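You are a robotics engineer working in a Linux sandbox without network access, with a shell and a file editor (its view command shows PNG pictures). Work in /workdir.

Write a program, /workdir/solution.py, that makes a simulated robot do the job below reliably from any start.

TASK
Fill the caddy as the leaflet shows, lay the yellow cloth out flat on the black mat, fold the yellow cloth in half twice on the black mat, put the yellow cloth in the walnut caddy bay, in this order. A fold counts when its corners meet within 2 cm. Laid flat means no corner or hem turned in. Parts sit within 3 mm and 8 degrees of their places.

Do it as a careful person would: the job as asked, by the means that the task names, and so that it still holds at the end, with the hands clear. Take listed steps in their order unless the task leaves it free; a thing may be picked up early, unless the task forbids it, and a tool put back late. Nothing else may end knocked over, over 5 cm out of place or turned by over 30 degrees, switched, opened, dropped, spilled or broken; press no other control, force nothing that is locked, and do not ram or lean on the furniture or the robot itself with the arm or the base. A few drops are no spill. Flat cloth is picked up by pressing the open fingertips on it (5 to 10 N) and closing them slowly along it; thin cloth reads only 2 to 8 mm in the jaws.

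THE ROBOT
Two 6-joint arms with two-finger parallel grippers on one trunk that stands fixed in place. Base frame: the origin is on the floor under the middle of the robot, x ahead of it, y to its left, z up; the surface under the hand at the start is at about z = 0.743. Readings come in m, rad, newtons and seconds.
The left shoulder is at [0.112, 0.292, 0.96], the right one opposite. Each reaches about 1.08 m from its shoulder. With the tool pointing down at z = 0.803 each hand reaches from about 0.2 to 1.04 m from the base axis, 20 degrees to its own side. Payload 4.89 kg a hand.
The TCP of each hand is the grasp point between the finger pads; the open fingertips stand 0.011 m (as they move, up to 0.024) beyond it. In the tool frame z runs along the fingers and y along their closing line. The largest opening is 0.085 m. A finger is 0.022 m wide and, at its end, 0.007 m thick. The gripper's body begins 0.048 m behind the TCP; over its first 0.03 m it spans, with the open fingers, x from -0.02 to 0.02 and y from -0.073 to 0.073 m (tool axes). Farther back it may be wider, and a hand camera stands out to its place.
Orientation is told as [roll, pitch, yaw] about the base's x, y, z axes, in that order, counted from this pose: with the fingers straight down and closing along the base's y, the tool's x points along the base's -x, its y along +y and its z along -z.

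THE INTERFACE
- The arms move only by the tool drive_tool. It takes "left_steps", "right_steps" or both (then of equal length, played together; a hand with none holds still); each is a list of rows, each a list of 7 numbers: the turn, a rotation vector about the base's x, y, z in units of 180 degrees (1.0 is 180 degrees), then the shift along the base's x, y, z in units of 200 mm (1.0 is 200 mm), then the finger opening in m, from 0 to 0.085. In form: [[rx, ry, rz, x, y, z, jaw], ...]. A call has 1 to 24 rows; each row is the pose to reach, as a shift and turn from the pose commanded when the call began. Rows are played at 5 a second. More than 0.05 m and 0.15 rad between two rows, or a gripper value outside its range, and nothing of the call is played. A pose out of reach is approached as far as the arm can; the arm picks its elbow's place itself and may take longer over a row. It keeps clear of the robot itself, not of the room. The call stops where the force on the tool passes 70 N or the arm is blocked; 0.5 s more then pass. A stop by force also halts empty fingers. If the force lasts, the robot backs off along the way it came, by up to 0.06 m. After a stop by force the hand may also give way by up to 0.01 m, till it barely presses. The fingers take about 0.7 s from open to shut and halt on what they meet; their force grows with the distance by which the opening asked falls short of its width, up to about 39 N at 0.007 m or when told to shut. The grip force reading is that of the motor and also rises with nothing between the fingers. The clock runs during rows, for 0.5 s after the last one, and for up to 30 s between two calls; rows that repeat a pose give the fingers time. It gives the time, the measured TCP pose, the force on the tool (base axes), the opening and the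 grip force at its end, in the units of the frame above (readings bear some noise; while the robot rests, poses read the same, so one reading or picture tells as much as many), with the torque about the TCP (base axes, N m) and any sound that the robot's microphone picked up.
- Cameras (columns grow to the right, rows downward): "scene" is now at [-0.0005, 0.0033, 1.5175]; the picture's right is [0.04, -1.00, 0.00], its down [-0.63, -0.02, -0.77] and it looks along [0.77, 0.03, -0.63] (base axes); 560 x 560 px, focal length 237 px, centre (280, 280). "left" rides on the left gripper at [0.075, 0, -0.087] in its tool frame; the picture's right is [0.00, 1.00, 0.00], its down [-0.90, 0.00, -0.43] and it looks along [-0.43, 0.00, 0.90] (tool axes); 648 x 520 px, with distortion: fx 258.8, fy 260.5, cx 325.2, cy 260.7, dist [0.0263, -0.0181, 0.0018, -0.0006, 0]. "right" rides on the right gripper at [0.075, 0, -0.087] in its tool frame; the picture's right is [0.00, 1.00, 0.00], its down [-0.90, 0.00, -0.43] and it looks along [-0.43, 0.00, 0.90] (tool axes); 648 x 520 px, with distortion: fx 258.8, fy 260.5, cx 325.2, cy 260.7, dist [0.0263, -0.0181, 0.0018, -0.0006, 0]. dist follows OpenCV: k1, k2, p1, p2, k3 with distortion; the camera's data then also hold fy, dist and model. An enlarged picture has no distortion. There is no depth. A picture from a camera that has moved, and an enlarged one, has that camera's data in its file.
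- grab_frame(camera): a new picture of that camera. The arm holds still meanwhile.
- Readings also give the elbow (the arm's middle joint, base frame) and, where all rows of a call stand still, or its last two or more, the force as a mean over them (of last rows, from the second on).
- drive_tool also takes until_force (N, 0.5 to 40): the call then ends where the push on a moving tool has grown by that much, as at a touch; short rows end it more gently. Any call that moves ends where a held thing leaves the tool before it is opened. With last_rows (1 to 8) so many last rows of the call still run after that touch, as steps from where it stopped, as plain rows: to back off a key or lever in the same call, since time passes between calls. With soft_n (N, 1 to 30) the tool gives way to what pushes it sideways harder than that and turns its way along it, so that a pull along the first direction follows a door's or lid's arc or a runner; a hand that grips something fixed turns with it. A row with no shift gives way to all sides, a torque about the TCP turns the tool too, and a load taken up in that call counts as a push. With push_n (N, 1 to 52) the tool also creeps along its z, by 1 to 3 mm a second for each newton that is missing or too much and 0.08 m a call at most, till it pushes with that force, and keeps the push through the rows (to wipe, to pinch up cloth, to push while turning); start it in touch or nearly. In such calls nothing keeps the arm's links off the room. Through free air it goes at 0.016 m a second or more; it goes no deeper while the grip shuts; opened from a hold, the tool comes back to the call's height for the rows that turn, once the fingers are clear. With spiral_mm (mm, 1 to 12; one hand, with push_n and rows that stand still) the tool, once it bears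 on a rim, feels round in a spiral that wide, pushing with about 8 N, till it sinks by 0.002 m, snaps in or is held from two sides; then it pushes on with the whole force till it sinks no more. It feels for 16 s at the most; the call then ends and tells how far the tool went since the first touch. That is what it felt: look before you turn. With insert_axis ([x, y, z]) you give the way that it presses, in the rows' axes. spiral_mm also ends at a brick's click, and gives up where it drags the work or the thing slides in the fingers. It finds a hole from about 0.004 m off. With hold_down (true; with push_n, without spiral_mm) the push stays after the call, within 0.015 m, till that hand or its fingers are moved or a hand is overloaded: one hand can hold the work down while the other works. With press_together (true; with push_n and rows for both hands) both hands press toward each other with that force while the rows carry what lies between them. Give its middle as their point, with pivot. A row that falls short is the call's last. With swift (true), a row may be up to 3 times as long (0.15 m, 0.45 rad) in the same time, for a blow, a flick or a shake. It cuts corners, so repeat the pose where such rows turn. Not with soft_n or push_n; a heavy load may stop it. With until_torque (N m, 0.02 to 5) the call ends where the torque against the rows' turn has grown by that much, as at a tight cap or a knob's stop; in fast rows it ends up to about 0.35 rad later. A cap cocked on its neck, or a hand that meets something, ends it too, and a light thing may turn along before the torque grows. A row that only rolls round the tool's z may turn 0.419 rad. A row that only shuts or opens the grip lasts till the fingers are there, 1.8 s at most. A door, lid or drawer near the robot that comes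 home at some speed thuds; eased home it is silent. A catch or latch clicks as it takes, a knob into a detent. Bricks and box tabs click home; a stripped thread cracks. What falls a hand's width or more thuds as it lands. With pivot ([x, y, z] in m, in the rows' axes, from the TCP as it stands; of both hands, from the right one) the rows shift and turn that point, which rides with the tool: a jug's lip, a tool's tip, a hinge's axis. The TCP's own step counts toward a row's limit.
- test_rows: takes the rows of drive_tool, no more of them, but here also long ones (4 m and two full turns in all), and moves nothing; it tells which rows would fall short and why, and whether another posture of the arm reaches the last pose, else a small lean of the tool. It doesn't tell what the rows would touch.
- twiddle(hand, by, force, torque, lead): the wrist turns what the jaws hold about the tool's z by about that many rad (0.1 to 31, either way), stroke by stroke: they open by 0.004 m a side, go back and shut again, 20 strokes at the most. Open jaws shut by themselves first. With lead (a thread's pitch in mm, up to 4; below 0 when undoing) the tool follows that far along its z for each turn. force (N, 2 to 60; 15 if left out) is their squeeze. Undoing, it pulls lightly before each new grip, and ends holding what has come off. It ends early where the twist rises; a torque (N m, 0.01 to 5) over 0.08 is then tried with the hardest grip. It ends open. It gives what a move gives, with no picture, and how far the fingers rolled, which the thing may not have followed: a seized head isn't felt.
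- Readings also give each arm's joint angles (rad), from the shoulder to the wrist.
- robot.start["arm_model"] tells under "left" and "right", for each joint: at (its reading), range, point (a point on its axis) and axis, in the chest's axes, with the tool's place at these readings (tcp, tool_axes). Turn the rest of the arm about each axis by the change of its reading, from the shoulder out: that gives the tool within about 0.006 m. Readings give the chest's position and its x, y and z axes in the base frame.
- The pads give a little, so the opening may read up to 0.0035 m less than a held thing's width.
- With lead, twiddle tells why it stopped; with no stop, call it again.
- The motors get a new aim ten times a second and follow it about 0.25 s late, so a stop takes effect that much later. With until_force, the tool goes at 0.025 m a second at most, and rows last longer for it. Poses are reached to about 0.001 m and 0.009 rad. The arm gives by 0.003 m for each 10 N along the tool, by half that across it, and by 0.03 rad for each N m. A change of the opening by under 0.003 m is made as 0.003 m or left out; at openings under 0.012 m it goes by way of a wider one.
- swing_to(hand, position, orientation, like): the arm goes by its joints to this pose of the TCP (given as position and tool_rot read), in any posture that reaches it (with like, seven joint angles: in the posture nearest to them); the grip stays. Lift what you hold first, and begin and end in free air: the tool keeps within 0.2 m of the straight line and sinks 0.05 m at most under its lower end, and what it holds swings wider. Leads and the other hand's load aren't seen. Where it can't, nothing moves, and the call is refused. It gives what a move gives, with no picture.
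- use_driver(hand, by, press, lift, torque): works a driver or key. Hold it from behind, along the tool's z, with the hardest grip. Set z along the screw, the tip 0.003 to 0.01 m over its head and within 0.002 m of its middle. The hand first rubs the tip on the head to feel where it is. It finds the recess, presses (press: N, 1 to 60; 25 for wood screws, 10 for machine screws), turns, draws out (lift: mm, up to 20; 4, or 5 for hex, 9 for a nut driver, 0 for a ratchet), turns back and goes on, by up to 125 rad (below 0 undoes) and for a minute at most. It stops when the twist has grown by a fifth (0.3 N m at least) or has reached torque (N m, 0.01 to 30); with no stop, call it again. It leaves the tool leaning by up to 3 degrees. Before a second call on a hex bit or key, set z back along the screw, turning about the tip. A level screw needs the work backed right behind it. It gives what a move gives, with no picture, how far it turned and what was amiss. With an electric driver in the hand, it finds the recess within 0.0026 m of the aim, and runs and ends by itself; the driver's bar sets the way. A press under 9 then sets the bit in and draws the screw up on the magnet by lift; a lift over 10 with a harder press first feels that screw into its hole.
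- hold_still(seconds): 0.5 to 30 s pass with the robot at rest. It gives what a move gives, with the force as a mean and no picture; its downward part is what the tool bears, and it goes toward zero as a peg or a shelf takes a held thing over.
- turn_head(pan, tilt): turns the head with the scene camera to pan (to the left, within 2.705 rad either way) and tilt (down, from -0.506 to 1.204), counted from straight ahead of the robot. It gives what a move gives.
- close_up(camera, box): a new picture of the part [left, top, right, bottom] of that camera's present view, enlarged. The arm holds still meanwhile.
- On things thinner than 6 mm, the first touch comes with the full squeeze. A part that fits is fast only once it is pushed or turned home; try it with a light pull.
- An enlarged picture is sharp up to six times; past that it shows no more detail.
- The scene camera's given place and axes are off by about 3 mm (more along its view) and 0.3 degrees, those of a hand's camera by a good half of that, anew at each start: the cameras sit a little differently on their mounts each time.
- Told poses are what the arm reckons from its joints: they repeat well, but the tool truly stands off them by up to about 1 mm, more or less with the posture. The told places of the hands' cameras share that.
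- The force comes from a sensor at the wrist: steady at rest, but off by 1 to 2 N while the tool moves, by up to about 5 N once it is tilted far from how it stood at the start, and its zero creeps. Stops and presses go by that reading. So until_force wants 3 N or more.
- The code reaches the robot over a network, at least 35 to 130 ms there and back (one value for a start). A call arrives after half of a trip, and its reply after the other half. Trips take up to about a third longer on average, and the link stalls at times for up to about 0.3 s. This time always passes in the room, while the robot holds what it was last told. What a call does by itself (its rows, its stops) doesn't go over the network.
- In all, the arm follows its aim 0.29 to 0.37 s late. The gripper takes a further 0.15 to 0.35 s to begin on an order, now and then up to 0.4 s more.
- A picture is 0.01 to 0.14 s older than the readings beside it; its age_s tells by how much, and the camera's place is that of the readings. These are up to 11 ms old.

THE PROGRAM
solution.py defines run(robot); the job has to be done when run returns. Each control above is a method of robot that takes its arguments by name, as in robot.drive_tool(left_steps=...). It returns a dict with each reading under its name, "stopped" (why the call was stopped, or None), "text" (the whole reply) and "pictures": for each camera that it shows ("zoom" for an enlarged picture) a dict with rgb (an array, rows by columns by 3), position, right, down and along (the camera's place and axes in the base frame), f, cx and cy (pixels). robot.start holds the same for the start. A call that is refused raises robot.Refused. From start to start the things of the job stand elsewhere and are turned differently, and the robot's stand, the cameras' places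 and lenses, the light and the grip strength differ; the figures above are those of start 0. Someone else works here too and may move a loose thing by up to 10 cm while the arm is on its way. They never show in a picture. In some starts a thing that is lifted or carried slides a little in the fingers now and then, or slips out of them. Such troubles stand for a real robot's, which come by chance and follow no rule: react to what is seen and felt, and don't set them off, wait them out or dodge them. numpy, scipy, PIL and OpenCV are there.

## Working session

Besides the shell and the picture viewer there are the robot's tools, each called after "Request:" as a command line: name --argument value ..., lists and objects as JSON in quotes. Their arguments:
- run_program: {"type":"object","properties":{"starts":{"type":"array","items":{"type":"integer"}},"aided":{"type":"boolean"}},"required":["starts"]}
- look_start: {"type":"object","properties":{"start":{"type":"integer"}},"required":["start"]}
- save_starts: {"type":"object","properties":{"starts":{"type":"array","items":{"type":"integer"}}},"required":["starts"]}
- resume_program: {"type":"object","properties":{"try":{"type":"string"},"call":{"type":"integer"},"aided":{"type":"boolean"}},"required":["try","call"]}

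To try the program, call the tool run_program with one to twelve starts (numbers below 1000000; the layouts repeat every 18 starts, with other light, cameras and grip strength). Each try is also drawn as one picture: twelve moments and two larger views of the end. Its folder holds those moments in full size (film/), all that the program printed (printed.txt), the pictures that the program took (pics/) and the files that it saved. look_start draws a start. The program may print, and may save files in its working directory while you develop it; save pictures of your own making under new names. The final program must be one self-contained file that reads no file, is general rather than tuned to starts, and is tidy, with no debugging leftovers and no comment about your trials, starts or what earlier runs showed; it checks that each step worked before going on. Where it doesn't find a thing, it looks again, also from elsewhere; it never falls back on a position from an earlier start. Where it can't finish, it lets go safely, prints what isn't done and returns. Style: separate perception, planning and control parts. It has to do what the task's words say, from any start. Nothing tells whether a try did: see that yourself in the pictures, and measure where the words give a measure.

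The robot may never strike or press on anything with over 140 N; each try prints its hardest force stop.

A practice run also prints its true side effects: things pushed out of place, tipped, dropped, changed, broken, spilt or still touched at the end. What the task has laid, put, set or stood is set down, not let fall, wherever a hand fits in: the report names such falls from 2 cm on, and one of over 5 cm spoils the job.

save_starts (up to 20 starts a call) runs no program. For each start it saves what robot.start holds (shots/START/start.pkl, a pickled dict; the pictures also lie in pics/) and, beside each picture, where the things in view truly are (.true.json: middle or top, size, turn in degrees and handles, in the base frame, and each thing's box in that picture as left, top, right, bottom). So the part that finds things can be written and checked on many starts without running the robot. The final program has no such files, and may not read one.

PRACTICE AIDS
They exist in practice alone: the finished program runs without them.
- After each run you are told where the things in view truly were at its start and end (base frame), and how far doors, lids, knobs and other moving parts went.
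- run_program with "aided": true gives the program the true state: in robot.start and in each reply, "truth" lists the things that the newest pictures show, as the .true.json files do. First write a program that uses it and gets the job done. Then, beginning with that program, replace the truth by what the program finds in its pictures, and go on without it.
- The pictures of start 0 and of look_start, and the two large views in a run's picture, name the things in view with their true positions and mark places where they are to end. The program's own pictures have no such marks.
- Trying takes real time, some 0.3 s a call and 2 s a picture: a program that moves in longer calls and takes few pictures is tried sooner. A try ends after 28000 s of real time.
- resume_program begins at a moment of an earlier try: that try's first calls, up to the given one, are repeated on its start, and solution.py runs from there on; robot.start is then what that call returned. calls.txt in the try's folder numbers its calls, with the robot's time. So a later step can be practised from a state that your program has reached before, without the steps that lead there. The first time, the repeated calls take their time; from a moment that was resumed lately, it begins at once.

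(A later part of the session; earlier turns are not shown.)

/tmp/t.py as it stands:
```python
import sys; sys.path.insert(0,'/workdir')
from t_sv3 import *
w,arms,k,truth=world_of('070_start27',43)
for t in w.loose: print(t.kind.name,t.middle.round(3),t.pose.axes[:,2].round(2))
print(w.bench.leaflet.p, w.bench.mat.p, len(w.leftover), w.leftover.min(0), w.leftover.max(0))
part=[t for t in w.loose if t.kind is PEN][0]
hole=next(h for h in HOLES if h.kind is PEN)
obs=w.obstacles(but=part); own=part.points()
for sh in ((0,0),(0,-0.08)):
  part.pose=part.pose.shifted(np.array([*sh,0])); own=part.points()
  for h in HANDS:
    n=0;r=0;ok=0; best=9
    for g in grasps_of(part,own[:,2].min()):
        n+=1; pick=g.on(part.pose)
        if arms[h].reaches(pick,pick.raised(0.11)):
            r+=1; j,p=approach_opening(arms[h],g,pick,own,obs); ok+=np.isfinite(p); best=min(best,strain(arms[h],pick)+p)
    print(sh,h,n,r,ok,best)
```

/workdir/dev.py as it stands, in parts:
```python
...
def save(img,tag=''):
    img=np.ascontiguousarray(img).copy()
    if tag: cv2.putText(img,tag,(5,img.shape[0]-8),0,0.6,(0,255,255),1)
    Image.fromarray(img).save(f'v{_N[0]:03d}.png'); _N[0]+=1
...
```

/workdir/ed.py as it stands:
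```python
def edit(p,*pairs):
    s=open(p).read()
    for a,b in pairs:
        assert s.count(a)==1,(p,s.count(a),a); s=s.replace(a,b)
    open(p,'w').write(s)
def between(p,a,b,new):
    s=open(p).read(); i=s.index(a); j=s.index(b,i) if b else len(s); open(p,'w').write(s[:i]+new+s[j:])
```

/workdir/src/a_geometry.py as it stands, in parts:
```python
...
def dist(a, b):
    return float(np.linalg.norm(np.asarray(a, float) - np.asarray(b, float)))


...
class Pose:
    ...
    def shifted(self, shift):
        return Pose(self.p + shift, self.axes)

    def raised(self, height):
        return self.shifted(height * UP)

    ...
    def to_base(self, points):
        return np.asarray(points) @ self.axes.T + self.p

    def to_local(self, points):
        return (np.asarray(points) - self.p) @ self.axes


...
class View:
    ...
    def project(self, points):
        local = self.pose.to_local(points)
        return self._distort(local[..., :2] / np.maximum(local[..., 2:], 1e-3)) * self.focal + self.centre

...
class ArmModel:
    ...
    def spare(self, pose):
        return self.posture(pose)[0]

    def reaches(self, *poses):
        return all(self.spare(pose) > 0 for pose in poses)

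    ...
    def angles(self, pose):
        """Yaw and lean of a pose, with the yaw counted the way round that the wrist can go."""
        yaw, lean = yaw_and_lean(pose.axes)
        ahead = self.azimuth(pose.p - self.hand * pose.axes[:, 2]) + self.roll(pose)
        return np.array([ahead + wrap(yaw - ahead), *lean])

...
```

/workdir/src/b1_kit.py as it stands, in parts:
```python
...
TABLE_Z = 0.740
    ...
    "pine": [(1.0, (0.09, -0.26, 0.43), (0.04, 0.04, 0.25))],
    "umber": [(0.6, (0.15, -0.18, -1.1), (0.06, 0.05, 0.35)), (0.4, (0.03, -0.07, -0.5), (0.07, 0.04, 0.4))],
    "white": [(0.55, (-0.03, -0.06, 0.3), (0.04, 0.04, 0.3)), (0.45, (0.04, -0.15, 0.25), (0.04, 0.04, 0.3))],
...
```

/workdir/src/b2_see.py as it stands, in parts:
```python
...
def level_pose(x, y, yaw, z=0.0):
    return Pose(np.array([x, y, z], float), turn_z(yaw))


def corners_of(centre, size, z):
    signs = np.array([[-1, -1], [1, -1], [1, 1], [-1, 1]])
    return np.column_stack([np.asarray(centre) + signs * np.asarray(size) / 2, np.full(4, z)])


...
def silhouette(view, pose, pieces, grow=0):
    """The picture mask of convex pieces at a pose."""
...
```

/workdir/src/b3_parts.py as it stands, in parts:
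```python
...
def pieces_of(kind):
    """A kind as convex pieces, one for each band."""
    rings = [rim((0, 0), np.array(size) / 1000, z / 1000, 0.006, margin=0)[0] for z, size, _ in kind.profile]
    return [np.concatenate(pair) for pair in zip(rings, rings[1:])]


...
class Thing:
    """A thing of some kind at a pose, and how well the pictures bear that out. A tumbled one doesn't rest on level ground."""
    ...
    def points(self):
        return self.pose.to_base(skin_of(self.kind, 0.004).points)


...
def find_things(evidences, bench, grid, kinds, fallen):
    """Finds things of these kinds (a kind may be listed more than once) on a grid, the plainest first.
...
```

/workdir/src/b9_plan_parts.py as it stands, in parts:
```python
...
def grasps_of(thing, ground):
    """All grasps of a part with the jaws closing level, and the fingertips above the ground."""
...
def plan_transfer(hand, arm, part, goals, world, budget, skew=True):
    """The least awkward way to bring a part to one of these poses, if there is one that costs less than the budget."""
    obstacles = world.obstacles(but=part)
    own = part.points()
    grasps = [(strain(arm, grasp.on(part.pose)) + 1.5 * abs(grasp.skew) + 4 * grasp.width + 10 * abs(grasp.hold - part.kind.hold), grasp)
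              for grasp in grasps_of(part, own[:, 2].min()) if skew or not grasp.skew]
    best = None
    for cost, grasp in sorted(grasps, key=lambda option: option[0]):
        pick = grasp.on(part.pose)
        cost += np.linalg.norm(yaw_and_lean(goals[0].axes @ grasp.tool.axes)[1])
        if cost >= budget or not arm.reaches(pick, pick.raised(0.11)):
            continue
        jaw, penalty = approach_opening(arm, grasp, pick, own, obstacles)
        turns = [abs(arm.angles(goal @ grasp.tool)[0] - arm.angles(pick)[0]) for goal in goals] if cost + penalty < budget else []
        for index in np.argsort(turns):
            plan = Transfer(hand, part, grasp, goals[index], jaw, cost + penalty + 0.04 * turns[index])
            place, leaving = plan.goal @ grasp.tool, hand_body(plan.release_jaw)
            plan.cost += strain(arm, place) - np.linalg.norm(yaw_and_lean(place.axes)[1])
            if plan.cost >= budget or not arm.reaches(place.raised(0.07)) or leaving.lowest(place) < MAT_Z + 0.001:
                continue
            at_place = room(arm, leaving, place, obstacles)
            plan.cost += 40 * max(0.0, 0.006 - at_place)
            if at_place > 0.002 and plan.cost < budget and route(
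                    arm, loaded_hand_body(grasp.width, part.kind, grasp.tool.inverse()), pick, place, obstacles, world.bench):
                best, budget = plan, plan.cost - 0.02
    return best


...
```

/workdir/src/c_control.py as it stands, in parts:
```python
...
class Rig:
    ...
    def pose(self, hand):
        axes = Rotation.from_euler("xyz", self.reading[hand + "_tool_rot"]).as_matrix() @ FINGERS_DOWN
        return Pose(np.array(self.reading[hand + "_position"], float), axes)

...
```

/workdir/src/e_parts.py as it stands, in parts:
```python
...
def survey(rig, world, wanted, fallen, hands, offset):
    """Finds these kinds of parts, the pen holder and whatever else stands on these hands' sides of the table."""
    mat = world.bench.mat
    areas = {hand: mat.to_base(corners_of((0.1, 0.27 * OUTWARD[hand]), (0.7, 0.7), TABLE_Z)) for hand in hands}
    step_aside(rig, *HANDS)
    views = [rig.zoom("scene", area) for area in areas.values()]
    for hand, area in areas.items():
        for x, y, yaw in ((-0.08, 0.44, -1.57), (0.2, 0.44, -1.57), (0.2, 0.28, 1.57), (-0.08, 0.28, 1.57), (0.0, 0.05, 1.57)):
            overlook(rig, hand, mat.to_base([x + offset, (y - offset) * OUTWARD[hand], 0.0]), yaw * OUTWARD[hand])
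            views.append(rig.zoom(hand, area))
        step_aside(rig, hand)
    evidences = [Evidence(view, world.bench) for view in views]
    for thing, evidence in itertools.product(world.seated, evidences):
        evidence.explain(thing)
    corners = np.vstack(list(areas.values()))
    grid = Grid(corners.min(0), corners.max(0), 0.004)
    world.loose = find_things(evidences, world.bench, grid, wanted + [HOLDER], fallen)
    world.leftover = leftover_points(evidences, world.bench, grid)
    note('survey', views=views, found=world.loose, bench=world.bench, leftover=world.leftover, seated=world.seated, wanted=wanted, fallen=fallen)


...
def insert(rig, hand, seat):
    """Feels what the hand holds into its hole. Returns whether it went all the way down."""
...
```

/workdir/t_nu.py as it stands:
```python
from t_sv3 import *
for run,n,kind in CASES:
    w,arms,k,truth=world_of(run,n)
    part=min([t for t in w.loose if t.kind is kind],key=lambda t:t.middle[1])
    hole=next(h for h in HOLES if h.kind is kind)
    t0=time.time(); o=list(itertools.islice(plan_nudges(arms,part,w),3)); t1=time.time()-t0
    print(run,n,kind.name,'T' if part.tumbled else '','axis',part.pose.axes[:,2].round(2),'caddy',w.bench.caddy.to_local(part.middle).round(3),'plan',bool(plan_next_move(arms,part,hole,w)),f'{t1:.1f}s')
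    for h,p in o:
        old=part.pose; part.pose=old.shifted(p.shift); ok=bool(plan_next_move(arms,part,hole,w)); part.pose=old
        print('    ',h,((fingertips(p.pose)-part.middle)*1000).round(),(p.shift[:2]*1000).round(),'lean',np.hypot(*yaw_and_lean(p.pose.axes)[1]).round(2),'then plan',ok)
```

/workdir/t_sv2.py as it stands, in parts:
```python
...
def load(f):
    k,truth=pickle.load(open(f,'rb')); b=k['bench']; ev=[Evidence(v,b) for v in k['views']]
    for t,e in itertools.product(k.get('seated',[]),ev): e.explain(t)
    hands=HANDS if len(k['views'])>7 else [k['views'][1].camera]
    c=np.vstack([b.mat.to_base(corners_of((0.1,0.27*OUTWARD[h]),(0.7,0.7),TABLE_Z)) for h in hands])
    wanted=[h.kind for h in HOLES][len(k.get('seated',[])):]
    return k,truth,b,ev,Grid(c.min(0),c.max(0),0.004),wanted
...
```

```bash
cd /workdir; python3 - <<'EOF'
from ed import *
edit('src/b9_plan_parts.py',("not arm.reaches(pick, pick.raised(0.11)):","not arm.reaches(pick, pick.raised(0.11 if part.upright else 0.05)):"))
EOF
python3 t_nu.py | grep -A3 ' 43 '; cat src/b2_see.py | sed -n 1,110p
```

```text
070_start27 43 pen  axis [-0.1  -0.99  0.  ] caddy [0.152 0.589 0.746] plan False 0.3s
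     left [0. 0. 8.] [ -0. -80.] lean 0.05 then plan False
     left [0. 0. 8.] [ 13. -22.] lean 0.05 then plan False
     left [0. 0. 9.] [ 23. -39.] lean 0.15 then plan False


# =============================================================================
# Perception: colours, edges and the fixed things on the table
# =============================================================================

def ramp(value, low, high):
    return np.clip((value - low) / (high - low), 0.0, 1.0)


def colours(view):
    """Redness and blueness (log ratios to green) and brightness of the white-balanced picture."""
    rgb = cv2.GaussianBlur(view.rgb.astype(np.float32), (0, 0), 0.8) * view.gain.astype(np.float32)
    logs = np.log(rgb + 4.0)
    return logs[..., 0] - logs[..., 1], logs[..., 2] - logs[..., 1], rgb[..., 1]


def table_colour(view):
    """How far each pixel looks like the table's teal top, from 0 to 1."""
    red, blue, _ = colours(view)
    return ramp(-red, 0.05, 0.13) * ramp(blue, -0.2, -0.1) * ramp(-blue, -0.3, -0.18)


def grey_gain(rgb):
    """The gains that make the middle one of these colours grey."""
    logs = np.log(rgb.reshape(-1, 3).astype(float) + 2.0)
    return np.exp(-np.median(logs - logs[:, 1:2], axis=0))


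def level_pose(x, y, yaw, z=0.0):
    return Pose(np.array([x, y, z], float), turn_z(yaw))


def corners_of(centre, size, z):
    signs = np.array([[-1, -1], [1, -1], [1, 1], [-1, 1]])
    return np.column_stack([np.asarray(centre) + signs * np.asarray(size) / 2, np.full(4, z)])


def rim(centre, size, z, spacing, margin=0.002):
    """Points along a level circle or rectangle, and their outward normals."""
    if len(size) == 1:
        angles = np.linspace(0, 2 * np.pi, max(12, int(np.pi * size[0] / spacing)), endpoint=False)
        normals = np.column_stack([np.cos(angles), np.sin(angles), 0 * angles])
        return at_height(centre, z) + normals * size[0] / 2, normals
    points, normals = [], []
    corners = corners_of(centre, size, z)
    for a, b in zip(corners, np.roll(corners, -1, 0)):
        along = unit(b - a)
        for step in np.linspace(margin, dist(a, b) - margin, max(3, int(dist(a, b) / spacing))):
            points.append(a + along * step)
            normals.append(np.cross(along, UP))
    return np.array(points), np.array(normals)


def picture_normals(view, points, normals):
    """Pixels of level outline points, the outline's outward direction there, and pixels per metre across it."""
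    pixels = view.project(points)
    tangent = view.project(points + 1e-3 * np.cross(UP, normals)) - pixels
    outward = view.project(points + 1e-3 * normals) - pixels
    direction = np.column_stack([tangent[:, 1], -tangent[:, 0]]) / np.linalg.norm(tangent, axis=1, keepdims=True)
    scale = np.sum(direction * outward, axis=1)
    return pixels, direction * np.sign(scale)[:, None], np.abs(scale) * 1e3


def steepest_step(image, pixels, directions, reach, rising=False):
    """Offsets (px) to the steepest step of the image along each direction, and how steep it is."""
    longest = float(np.max(reach))
    offsets = np.arange(-longest - 3, longest + 3.01, 0.5)
    sideways = np.column_stack([-directions[:, 1], directions[:, 0]])
    line = pixels[:, None] + offsets[:, None] * directions[:, None]
    profile = sum(sample(image, line + k * sideways[:, None]) for k in (-1.5, 0.0, 1.5)) / 3
    slope = ndimage.gaussian_filter1d(profile.reshape(*line.shape[:2], -1), 2.0, axis=1, order=1) * 2
    slope = slope.mean(-1) if rising else np.sqrt((slope ** 2).mean(-1))
    allowed = np.abs(offsets) <= np.broadcast_to(reach, len(pixels))[:, None]
    best = np.argmax(np.where(allowed, slope, -np.inf), axis=1)
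    before, peak, after = (slope[np.arange(len(best)), best + k] for k in (-1, 0, 1))
    is_peak = (peak >= before) & (peak >= after)
    nudge = 0.25 * (after - before) / np.maximum(2 * peak - before - after, 1e-6)
    return offsets[best] + np.where(is_peak, nudge, 0.0), np.where(is_peak, peak, 0.0)


def best_match(grid, layers, yaws):
    """The level pose that best fits a template: layers of (map, [(centre, size, weight), ...]) rectangles."""
    best = (-np.inf, None)
    half = int(0.3 / grid.step)
    local = Grid((-half * grid.step,) * 2, ((half + 0.5) * grid.step,) * 2, grid.step).points(0.0)
    for yaw in yaws:
        xy = (local @ turn_z(yaw))[..., :2]
        score = 0.0
        for image, boxes in layers:
            masks = [(np.all(np.abs(xy - centre) <= np.array(size) / 2, -1), weight) for centre, size, weight in boxes]
            kernel = sum(mask * weight / mask.sum() for mask, weight in masks)
            score = score + cv2.filter2D(image, -1, kernel.astype(np.float32), borderType=cv2.BORDER_CONSTANT)
        row, column = np.unravel_index(np.argmax(score), score.shape)
        if score[row, column] > best[0]:
            best = (score[row, column], level_pose(*grid.to_xy((column, row)), yaw))
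    return best


def border_boxes(size, width, weight):
    """Template rectangles that frame a rectangle from outside (width > 0) or inside (width < 0)."""
    x, y = size
    return [((s * (x + width) / 2, 0), (abs(width), y), weight / 4) for s in (-1, 1)] + \
           [((0, s * (y + width) / 2), (x, abs(width)), weight / 4) for s in (-1, 1)]


def find_mat(view):
    """The black mat: a square that is not teal, framed by teal."""
    grid = Grid((0.1, -0.8), (1.4, 0.8), 0.005)
    teal = grid.rectify(view, table_colour(view), MAT_Z)
```

```bash
cd /workdir; sed -i 's/pick.raised(0.11)/pick.raised(0.05)/' /tmp/t.py; cat >> /tmp/t.py <<'EOF'
part.pose=part.pose.shifted(np.array([0,0.08,0])); own=part.points()
for g in grasps_of(part,own[:,2].min()):
    pick=g.on(part.pose); a=arms[LEFT]
    if g.hold==PEN.hold: print(np.round(a.angles(pick),2),round(a.spare(pick),3),round(a.spare(pick.raised(0.05)),3),round(a.spare(pick.raised(0.11)),3))
EOF
python3 /tmp/t.py | tail -22
```

```text
filler stick [0.916 0.251 0.766] [0. 0. 1.]
[1.1641 0.0008 0.    ] [0.8121 0.0148 0.    ] 2156 [ 0.6259 -0.3973  0.745 ] [0.9699 0.4667 0.829 ]
(0, 0) left 48 6 4 0.8898054419457156
(0, 0) right 48 0 0 9
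(0, -0.08) left 48 0 0 9
(0, -0.08) right 48 0 0 9
[-1.67  0.04  0.35] 0.001 -0.003 -0.011
[-1.67  0.05  0.47] -0.004 -0.007 -0.015
[-1.67  0.06  0.59] -0.009 -0.012 -0.019
[-1.67  0.07  0.71] -0.015 -0.017 -0.023
[-1.67  0.09  0.83] -0.022 -0.023 -0.027
[-1.67  0.1   0.95] -0.029 -0.029 -0.032
[-1.67  0.11  1.08] -0.038 -0.036 -0.038
[-1.67  0.12  1.2 ] -0.048 -0.045 -0.046
[1.47 0.12 1.2 ] -0.048 -0.045 -0.046
[1.47 0.11 1.08] -0.038 -0.036 -0.038
[1.47 0.1  0.95] -0.029 -0.029 -0.032
[1.47 0.09 0.83] -0.022 -0.023 -0.027
[1.47 0.07 0.71] -0.015 -0.017 -0.023
[1.47 0.06 0.59] -0.009 -0.012 -0.019
[1.47 0.05 0.47] -0.004 -0.007 -0.015
[1.47 0.04 0.35] 0.001 -0.003 -0.011
```

```bash
cd /workdir; cat > /tmp/t.py <<'EOF'
import sys; sys.path.insert(0,'/workdir')
from t_sv2 import *
k,truth,b,ev,grid,wanted=load('runs/070_start27/n090_survey.pkl')
S=[t for t in truth if t['name']=='filler stick']
ims=[]
for t in S:
    c=np.array(t['centre']); print(c,b.caddy.to_local(c).round(3),t.get('tilt'),t.get('yaw'))
t=min(S,key=lambda t:dist(t['centre'],b.caddy.to_base([-0.052,-0.026,0.767])))
th=Thing(STICK,level_pose(*t['centre'][:2],np.radians(t['yaw']),t['centre'][2]-0.026))
for e in ev:
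    m=silhouette(e.view,th.pose,pieces_of(STICK)); m=cv2.erode(m,np.ones((3,3),np.uint8))>0
    if m.sum()>5 and e.known[m].mean()>0.5:
        ring=(cv2.dilate(m.astype(np.uint8),np.ones((25,25),np.uint8))>0)&~(cv2.dilate(m.astype(np.uint8),np.ones((11,11),np.uint8))>0)
        print(e.view.camera,m.sum(),np.percentile(e.features[m],[15,50,85],axis=0).T.round(2).tolist(),'odds',e.odds['umber'][m].mean().round(2),'ring',np.median(e.features[ring],0).round(2))
        c=e.view.project(th.middle); ims.append(cv2.resize(cv2.getRectSubPix(e.view.rgb,(100,100),tuple(map(float,c))),(200,200)))
Image.fromarray(np.hstack(ims)).save('pics/m.png')
EOF
python3 /tmp/t.py
```

```text
[ 0.881 -0.33   0.784] [ 0.073 -0.023  0.784] 0 -90.0
[ 0.803 -0.181  0.748] [-0.003  0.127  0.748] 90 -99.0
[ 0.754 -0.334  0.768] [-0.054 -0.026  0.768] 48 176.0
scene 330 [[0.12, 0.16, 0.29], [-0.19, -0.15, -0.09], [-1.51, -0.73, -0.19]] odds 0.75 ring [ 0.18 -0.2  -0.33]
right 212 [[0.22, 0.26, 0.27], [-0.22, -0.21, -0.16], [-0.98, -0.96, -0.71]] odds 0.17 ring [ 0.2  -0.21 -0.23]
right 726 [[0.2, 0.28, 0.3], [-0.24, -0.22, -0.19], [-1.28, -1.1, -0.46]] odds -0.19 ring [ 0.22 -0.22 -0.4 ]
right 23 [[0.19, 0.2, 0.21], [-0.2, -0.2, -0.19], [-0.61, -0.58, -0.54]] odds -1.89 ring [ 0.2  -0.21 -0.43]
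right 216 [[0.2, 0.21, 0.23], [-0.19, -0.16, -0.14], [-1.04, -0.99, -0.97]] odds 1.45 ring [ 0.19 -0.19 -0.46]
right 214 [[0.19, 0.21, 0.23], [-0.19, -0.14, -0.13], [-1.07, -1.04, -0.99]] odds 1.6 ring [ 0.18 -0.16 -0.38]
```

View /workdir/pics/m.png

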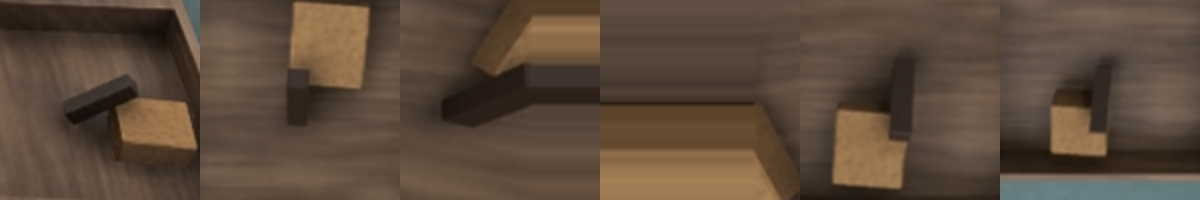

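```bash
cd /workdir; cat > /tmp/t2.py <<'EOF'
import sys; sys.path.insert(0,'/workdir')
from dev import *
for f in sorted(glob.glob('runs/070_*/n*_survey.pkl')):
    k,truth=pickle.load(open(f,'rb')); b=k['bench']
    for t in truth:
        if t['name']=='filler stick':
            l=b.caddy.to_local(t['centre'])
            if abs(l[0]+0.056)<0.1 and abs(l[1])<0.11:
                F=[q for q in k['found'] if q.kind.name=='filler stick' and dist(q.middle,t['centre'])<0.006]
                print(f[5:-11],l.round(3),t.get('tilt'),[(round(q.quality,2),round(q.share,2),q.tumbled) for q in F])
EOF
python3 /tmp/t2.py
```

```text
070_start26/n078 [-0.052 -0.049  0.772] 0 []
070_start26/n080 [-0.052 -0.049  0.772] 0 []
070_start26/n082 [-0.052 -0.049  0.772] 0 []
070_start26/n084 [-0.052 -0.049  0.772] 0 []
070_start26/n086 [-0.052 -0.049  0.772] 0 []
070_start26/n088 [-0.052 -0.049  0.772] 0 []
070_start26/n090 [-0.052 -0.049  0.772] 0 []
070_start26/n091 [-0.052 -0.049  0.772] 0 []
070_start26/n093 [-0.052 -0.049  0.772] 0 []
070_start26/n095 [-0.052 -0.049  0.772] 0 []
070_start26/n097 [-0.052 -0.049  0.772] 0 []
070_start26/n099 [-0.052 -0.049  0.772] 0 []
070_start26/n101 [-0.052 -0.049  0.772] 0 []
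070_start27/n078 [-0.052 -0.028  0.768] 48 [(np.float64(0.92), 0.87, True)]
070_start27/n090 [-0.054 -0.026  0.768] 48 [(np.float64(0.95), 0.85, True)]
070_start27/n091 [-0.05  -0.025  0.767] 49 []
070_start27/n092 [-0.05  -0.025  0.767] 49 [(np.float64(0.97), 0.74, True)]
070_start27/n095 [-0.036  0.007  0.752] 90 [(np.float64(0.66), 0.68, False)]
```

```bash
cd /workdir; sed -i "s#070_start27/n090#070_start26/n080#; s/-0.052,-0.026,0.767/-0.052,-0.049,0.772/" /tmp/t.py; python3 /tmp/t.py
```

```text
[ 0.455 -0.404  0.772] [-0.052 -0.049  0.772] 0 -84.0
[ 0.581 -0.379  0.784] [ 0.074 -0.024  0.784] 0 0.0
[ 0.58  -0.413  0.784] [ 0.073 -0.058  0.784] 0 0.0
scene 364 [[0.2, 0.31, 0.34], [-0.32, -0.28, -0.12], [-1.54, -1.38, -0.67]] odds -0.03 ring [ 0.19 -0.21 -0.27]
right 193 [[0.22, 0.23, 0.25], [-0.21, -0.18, -0.16], [-0.88, -0.67, -0.61]] odds -0.79 ring [ 0.19 -0.21 -0.16]
right 425 [[0.22, 0.25, 0.28], [-0.25, -0.22, -0.16], [-0.96, -0.87, -0.61]] odds -0.35 ring [ 0.2  -0.22 -0.13]
right 347 [[0.21, 0.27, 0.3], [-0.26, -0.24, -0.13], [-1.2, -1.07, -0.78]] odds 0.33 ring [ 0.2  -0.21 -0.3 ]
right 197 [[0.2, 0.24, 0.27], [-0.25, -0.21, -0.11], [-1.26, -0.96, -0.72]] odds 0.55 ring [ 0.19 -0.21 -0.36]
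right 247 [[0.19, 0.29, 0.34], [-0.3, -0.27, -0.12], [-1.53, -1.33, -0.78]] odds 0.2 ring [ 0.19 -0.19 -0.36]
```

View /workdir/pics/m.png

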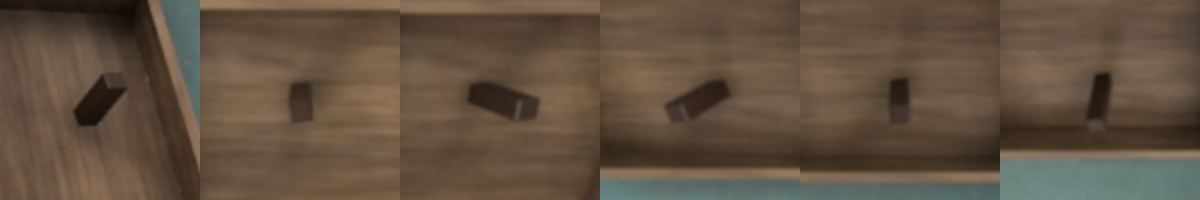

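```bash
cd /workdir; python3 - <<'EOF'
from ed import *
edit('src/b1_kit.py',('''    "umber": [(0.6, (0.15, -0.18, -1.1), (0.06, 0.05, 0.35)), (0.4, (0.03, -0.07, -0.5), (0.07, 0.04, 0.4))],''',
'''    "umber": [(0.45, (0.15, -0.18, -1.1), (0.06, 0.05, 0.35)), (0.3, (0.03, -0.07, -0.5), (0.07, 0.04, 0.4)),
              (0.25, (0.26, -0.23, -1.05), (0.045, 0.045, 0.27))],'''))
edit('src/e_parts.py',("corners_of((0.1, 0.27 * OUTWARD[hand]), (0.7, 0.7), TABLE_Z)","corners_of((0.125, 0.27 * OUTWARD[hand]), (0.65, 0.7), TABLE_Z)"))
edit('t_sv2.py',("(0.1,0.27*OUTWARD[h]),(0.7,0.7)","(0.125,0.27*OUTWARD[h]),(0.65,0.7)"))
EOF
(python3 t_sv2.py runs/070_start26/n0{78,80,91,99}_survey.pkl runs/070_start27/n0{78,91,95}_survey.pkl > /tmp/a.txt 2>&1 &
python3 t_sv2.py $(ls runs/070_start20/n*_survey.pkl | awk 'NR%3==1') $(ls runs/070_start22/n*_survey.pkl | awk 'NR%6==1') > /tmp/b.txt 2>&1; wait); cut -c1-330 /tmp/a.txt /tmp/b.txt
```

```text
070_start26/n078 2/2 6s  [fille u d1 q0.89 s0.79 ACC] [fille T d1 q0.88 s0.80] [fille T d49 q0.61 s0.30] [fille T d46 q0.59 s0.41]
070_start26/n080 2/2 5s  [fille u d0 q0.91 s0.81 ACC] [fille T d1 q0.90 s0.80] [fille T d56 q0.69 s0.24] [fille l d48 q0.50 s0.27]
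070_start26/n091 2/2 6s  [fille T d50 q0.66 s0.25]
070_start26/n099 2/2 6s  [fille u d1 q0.93 s0.80 ACC] [fille T d0 q0.92 s0.74] [fille T d46 q0.66 s0.50] [fille T d46 q0.60 s0.28]
070_start27/n078 4/5 11s  [fille l d16 q0.80 s0.38] [fille l d191 q0.77 s0.39 ACC] [fille u d4 q1.10 s0.27] [fille l d102 q0.70 s0.24] [fille l d191 q0.78 s0.37] [fille l d102 q0.70 s0.24]
070_start27/n091 4/4 5s  [fille l d79 q0.72 s0.34] [fille T d83 q1.05 s0.52] [fille T d2 q1.19 s0.66 ACC] [fille l d2 q0.75 s0.52] [fille l d15 q0.84 s0.43] [fille l d107 q0.79 s0.34] [fille u d5 q0.82 s0.25] [fille u d85 q0.48 s0.21] [fille l d105 q0.77 s0.36]
070_start27/n095 4/4 7s  [fille T d83 q1.11 s0.53 ACC] [fille l d2 q0.80 s0.68] [fille T d3 q1.11 s0.41] [fille l d78 q0.75 s0.41] [fille T d2 q0.80 s0.68] [fille l d1 q0.96 s0.53] [fille T d67 q0.59 s0.47] [fille T d113 q0.66 s0.49] [fille l d138 q0.74 s0.24] [fille l d138 q0.73 s0.25] [fille T d1 q0.00 s0.76] [fille T d67 q0.5
070_start20/n000 10/10 3s 
070_start20/n010 9/9 7s  [cork  l d14 q2.09 s0.21] [wax t u d1 q1.99 s0.40 ACC] [wax t l d3 q1.13 s0.26] [wax t l d5 q0.95 s0.30]
070_start20/n028 8/8 8s  [cork  T d2 q2.56 s0.34] [cork  u d12 q2.32 s0.22] [cork  T d2 q2.55 s0.33] [wax t l d3 q1.13 s0.31] [wax t l d5 q0.93 s0.30]
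070_start20/n058 5/5 5s  [wax t T d1 q0.79 s0.67] [wax t u d1 q0.77 s0.68 ACC]
070_start20/n082 2/2 4s  [fille T d204 q0.67 s0.51] [fille T d210 q0.62 s0.21]
070_start22/n000 10/10 3s 
070_start22/n034 8/8 8s  [cork  T d1 q2.49 s0.29] [cork  T d4 q2.47 s0.36] [cork  l d15 q2.24 s0.23] [cork  T d4 q2.48 s0.38] [fille l d614 q0.45 s0.22]
070_start22/n040 8/8 11s  [cork  T d1 q2.46 s0.34] [cork  l d14 q2.39 s0.24] [fille l d684 q0.82 s0.23] [fille u d676 q0.85 s0.25] [fille u d651 q1.02 s0.24] [fille l d662 q0.69 s0.22] [fille l d628 q0.61 s0.22] [fille l d688 q0.81 s0.27] [fille l d661 q0.76 s0.25] [fille l d684 q0.82 s0.23]
070_start22/n052 8/8 13s  [cork  T d3 q2.44 s0.33] [cork  T d1 q2.44 s0.35] [fille l d677 q1.28 s0.21] [pen l d7 q1.12 s0.26] [fille l d677 q1.28 s0.21] [fille l d677 q1.28 s0.21] [fille l d659 q0.87 s0.25] [fille l d661 q0.79 s0.28] [fille l d677 q1.28 s0.21] [fille u d651 q1.06 s0.22] [pen l d7 q1.12 s0.26]
070_start22/n058 8/8 10s  [cork  T d4 q2.46 s0.28] [cork  T d1 q2.45 s0.35] [fille l d676 q1.20 s0.23] [pen l d7 q1.08 s0.26] [fille l d676 q1.20 s0.23] [fille l d676 q1.21 s0.22] [fille u d674 q1.06 s0.20] [fille l d659 q0.92 s0.23] [fille l d659 q0.92 s0.23] [fille l d659 q0.92 s0.23] [fille u d651 q1.03 s0.20] [fille u d0 q0.
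070_start22/n082 6/7 10s  [wax t u d1 q0.86 s0.57 ACC] [fille l d487 q0.38 s0.31] [fille l d558 q0.31 s0.32]
```

```bash
cd /workdir; cat > /tmp/t3.py <<'EOF'
import sys; sys.path.insert(0,'/workdir')
from t_sv2 import *
import dev
KINDS={k.name:k for k in (OIL,SOAP,PEN,CORK,TIN,APPLICATOR,STICK,HOLDER)}
fit0=dev.fit
for f in sys.argv[1:]:
    k,truth,b,ev,grid,wanted=load(f); L=[]
    wanted=[KINDS[x.name] for x in k['wanted']]; fallen=[KINDS[x.name] for x in k['fallen']]
    def fit1(t,*a,**kw):
        r=fit0(t,*a,**kw); L.append(r); return r
    dev.fit=fit1
    found=dev.find_things(ev,b,grid,wanted+[HOLDER],fallen+[STICK])
    T=[t for t in truth if t['name']=='filler stick']; s=''; seen=set()
    for r in L:
        if r.kind is not STICK: continue
        d=min(dist(t['centre'],r.middle) for t in T); key=tuple((r.middle*100).round())
        acc=any(dist(q.middle,r.middle)<1e-6 for q in found)
        if r.quality>0.4 and r.share+0.1*r.quality>0.4 and (key not in seen or acc) and (d>0.005 or acc and b.caddy.to_local(r.middle)[1]<0.12):
            seen.add(key); s+=f"\n    {'TRUE' if d<0.005 else 'false'} {'T' if r.tumbled else 'u' if r.upright else 'l'} {(b.caddy.to_local(r.middle)*1000).round()} q{r.quality:.2f} s{r.share:.2f} score {r.score:.0f} {'ACC' if acc else ''}"
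    print(f[5:-11],len(found),len(wanted)+1,s)
EOF
(python3 /tmp/t3.py runs/070_start26/n0{78,99}_survey.pkl runs/070_start20/n082_survey.pkl > /tmp/a.txt 2>&1 & python3 /tmp/t3.py runs/070_start27/n0{78,91,95}_survey.pkl > /tmp/b.txt 2>&1; wait); cat /tmp/a.txt /tmp/b.txt
```

```text
070_start26/n078 2 2 
    TRUE u [-52. -48. 772.] q0.89 s0.79 score 191 ACC
    false T [ 33. -74. 769.] q0.59 s0.41 score 82 
070_start26/n099 2 2 
    TRUE u [-52. -48. 772.] q0.93 s0.80 score 200 ACC
    false T [ 33. -75. 769.] q0.66 s0.50 score 111 
070_start20/n082 2 2 
    false T [-127.  -94.  769.] q0.67 s0.51 score 112 
070_start27/n078 4 4 
    TRUE T [-51. -27. 766.] q1.47 s0.87 score 282 ACC
    false T [138. -74. 772.] q1.12 s0.52 score 176 ACC
    false l [-52. -32. 752.] q0.80 s0.38 score 104 
    false l [132. -75. 780.] q0.77 s0.39 score 115 
070_start27/n091 3 3 
    false l [131. -76. 780.] q0.72 s0.34 score 92 
    false T [137. -76. 772.] q1.05 s0.52 score 164 ACC
    TRUE T [-48. -25. 766.] q1.19 s0.66 score 156 ACC
    false l [-47. -30. 752.] q0.84 s0.43 score 93 
    false l [-131.  -93.  752.] q0.79 s0.34 score 68 
070_start27/n095 3 3 
    false T [136. -76. 772.] q1.11 s0.53 score 179 ACC
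    TRUE l [-35.   6. 752.] q0.80 s0.68 score 187 ACC
    false l [130. -76. 780.] q0.75 s0.41 score 119 
    false T [ 34. -75. 769.] q0.59 s0.47 score 92 
```

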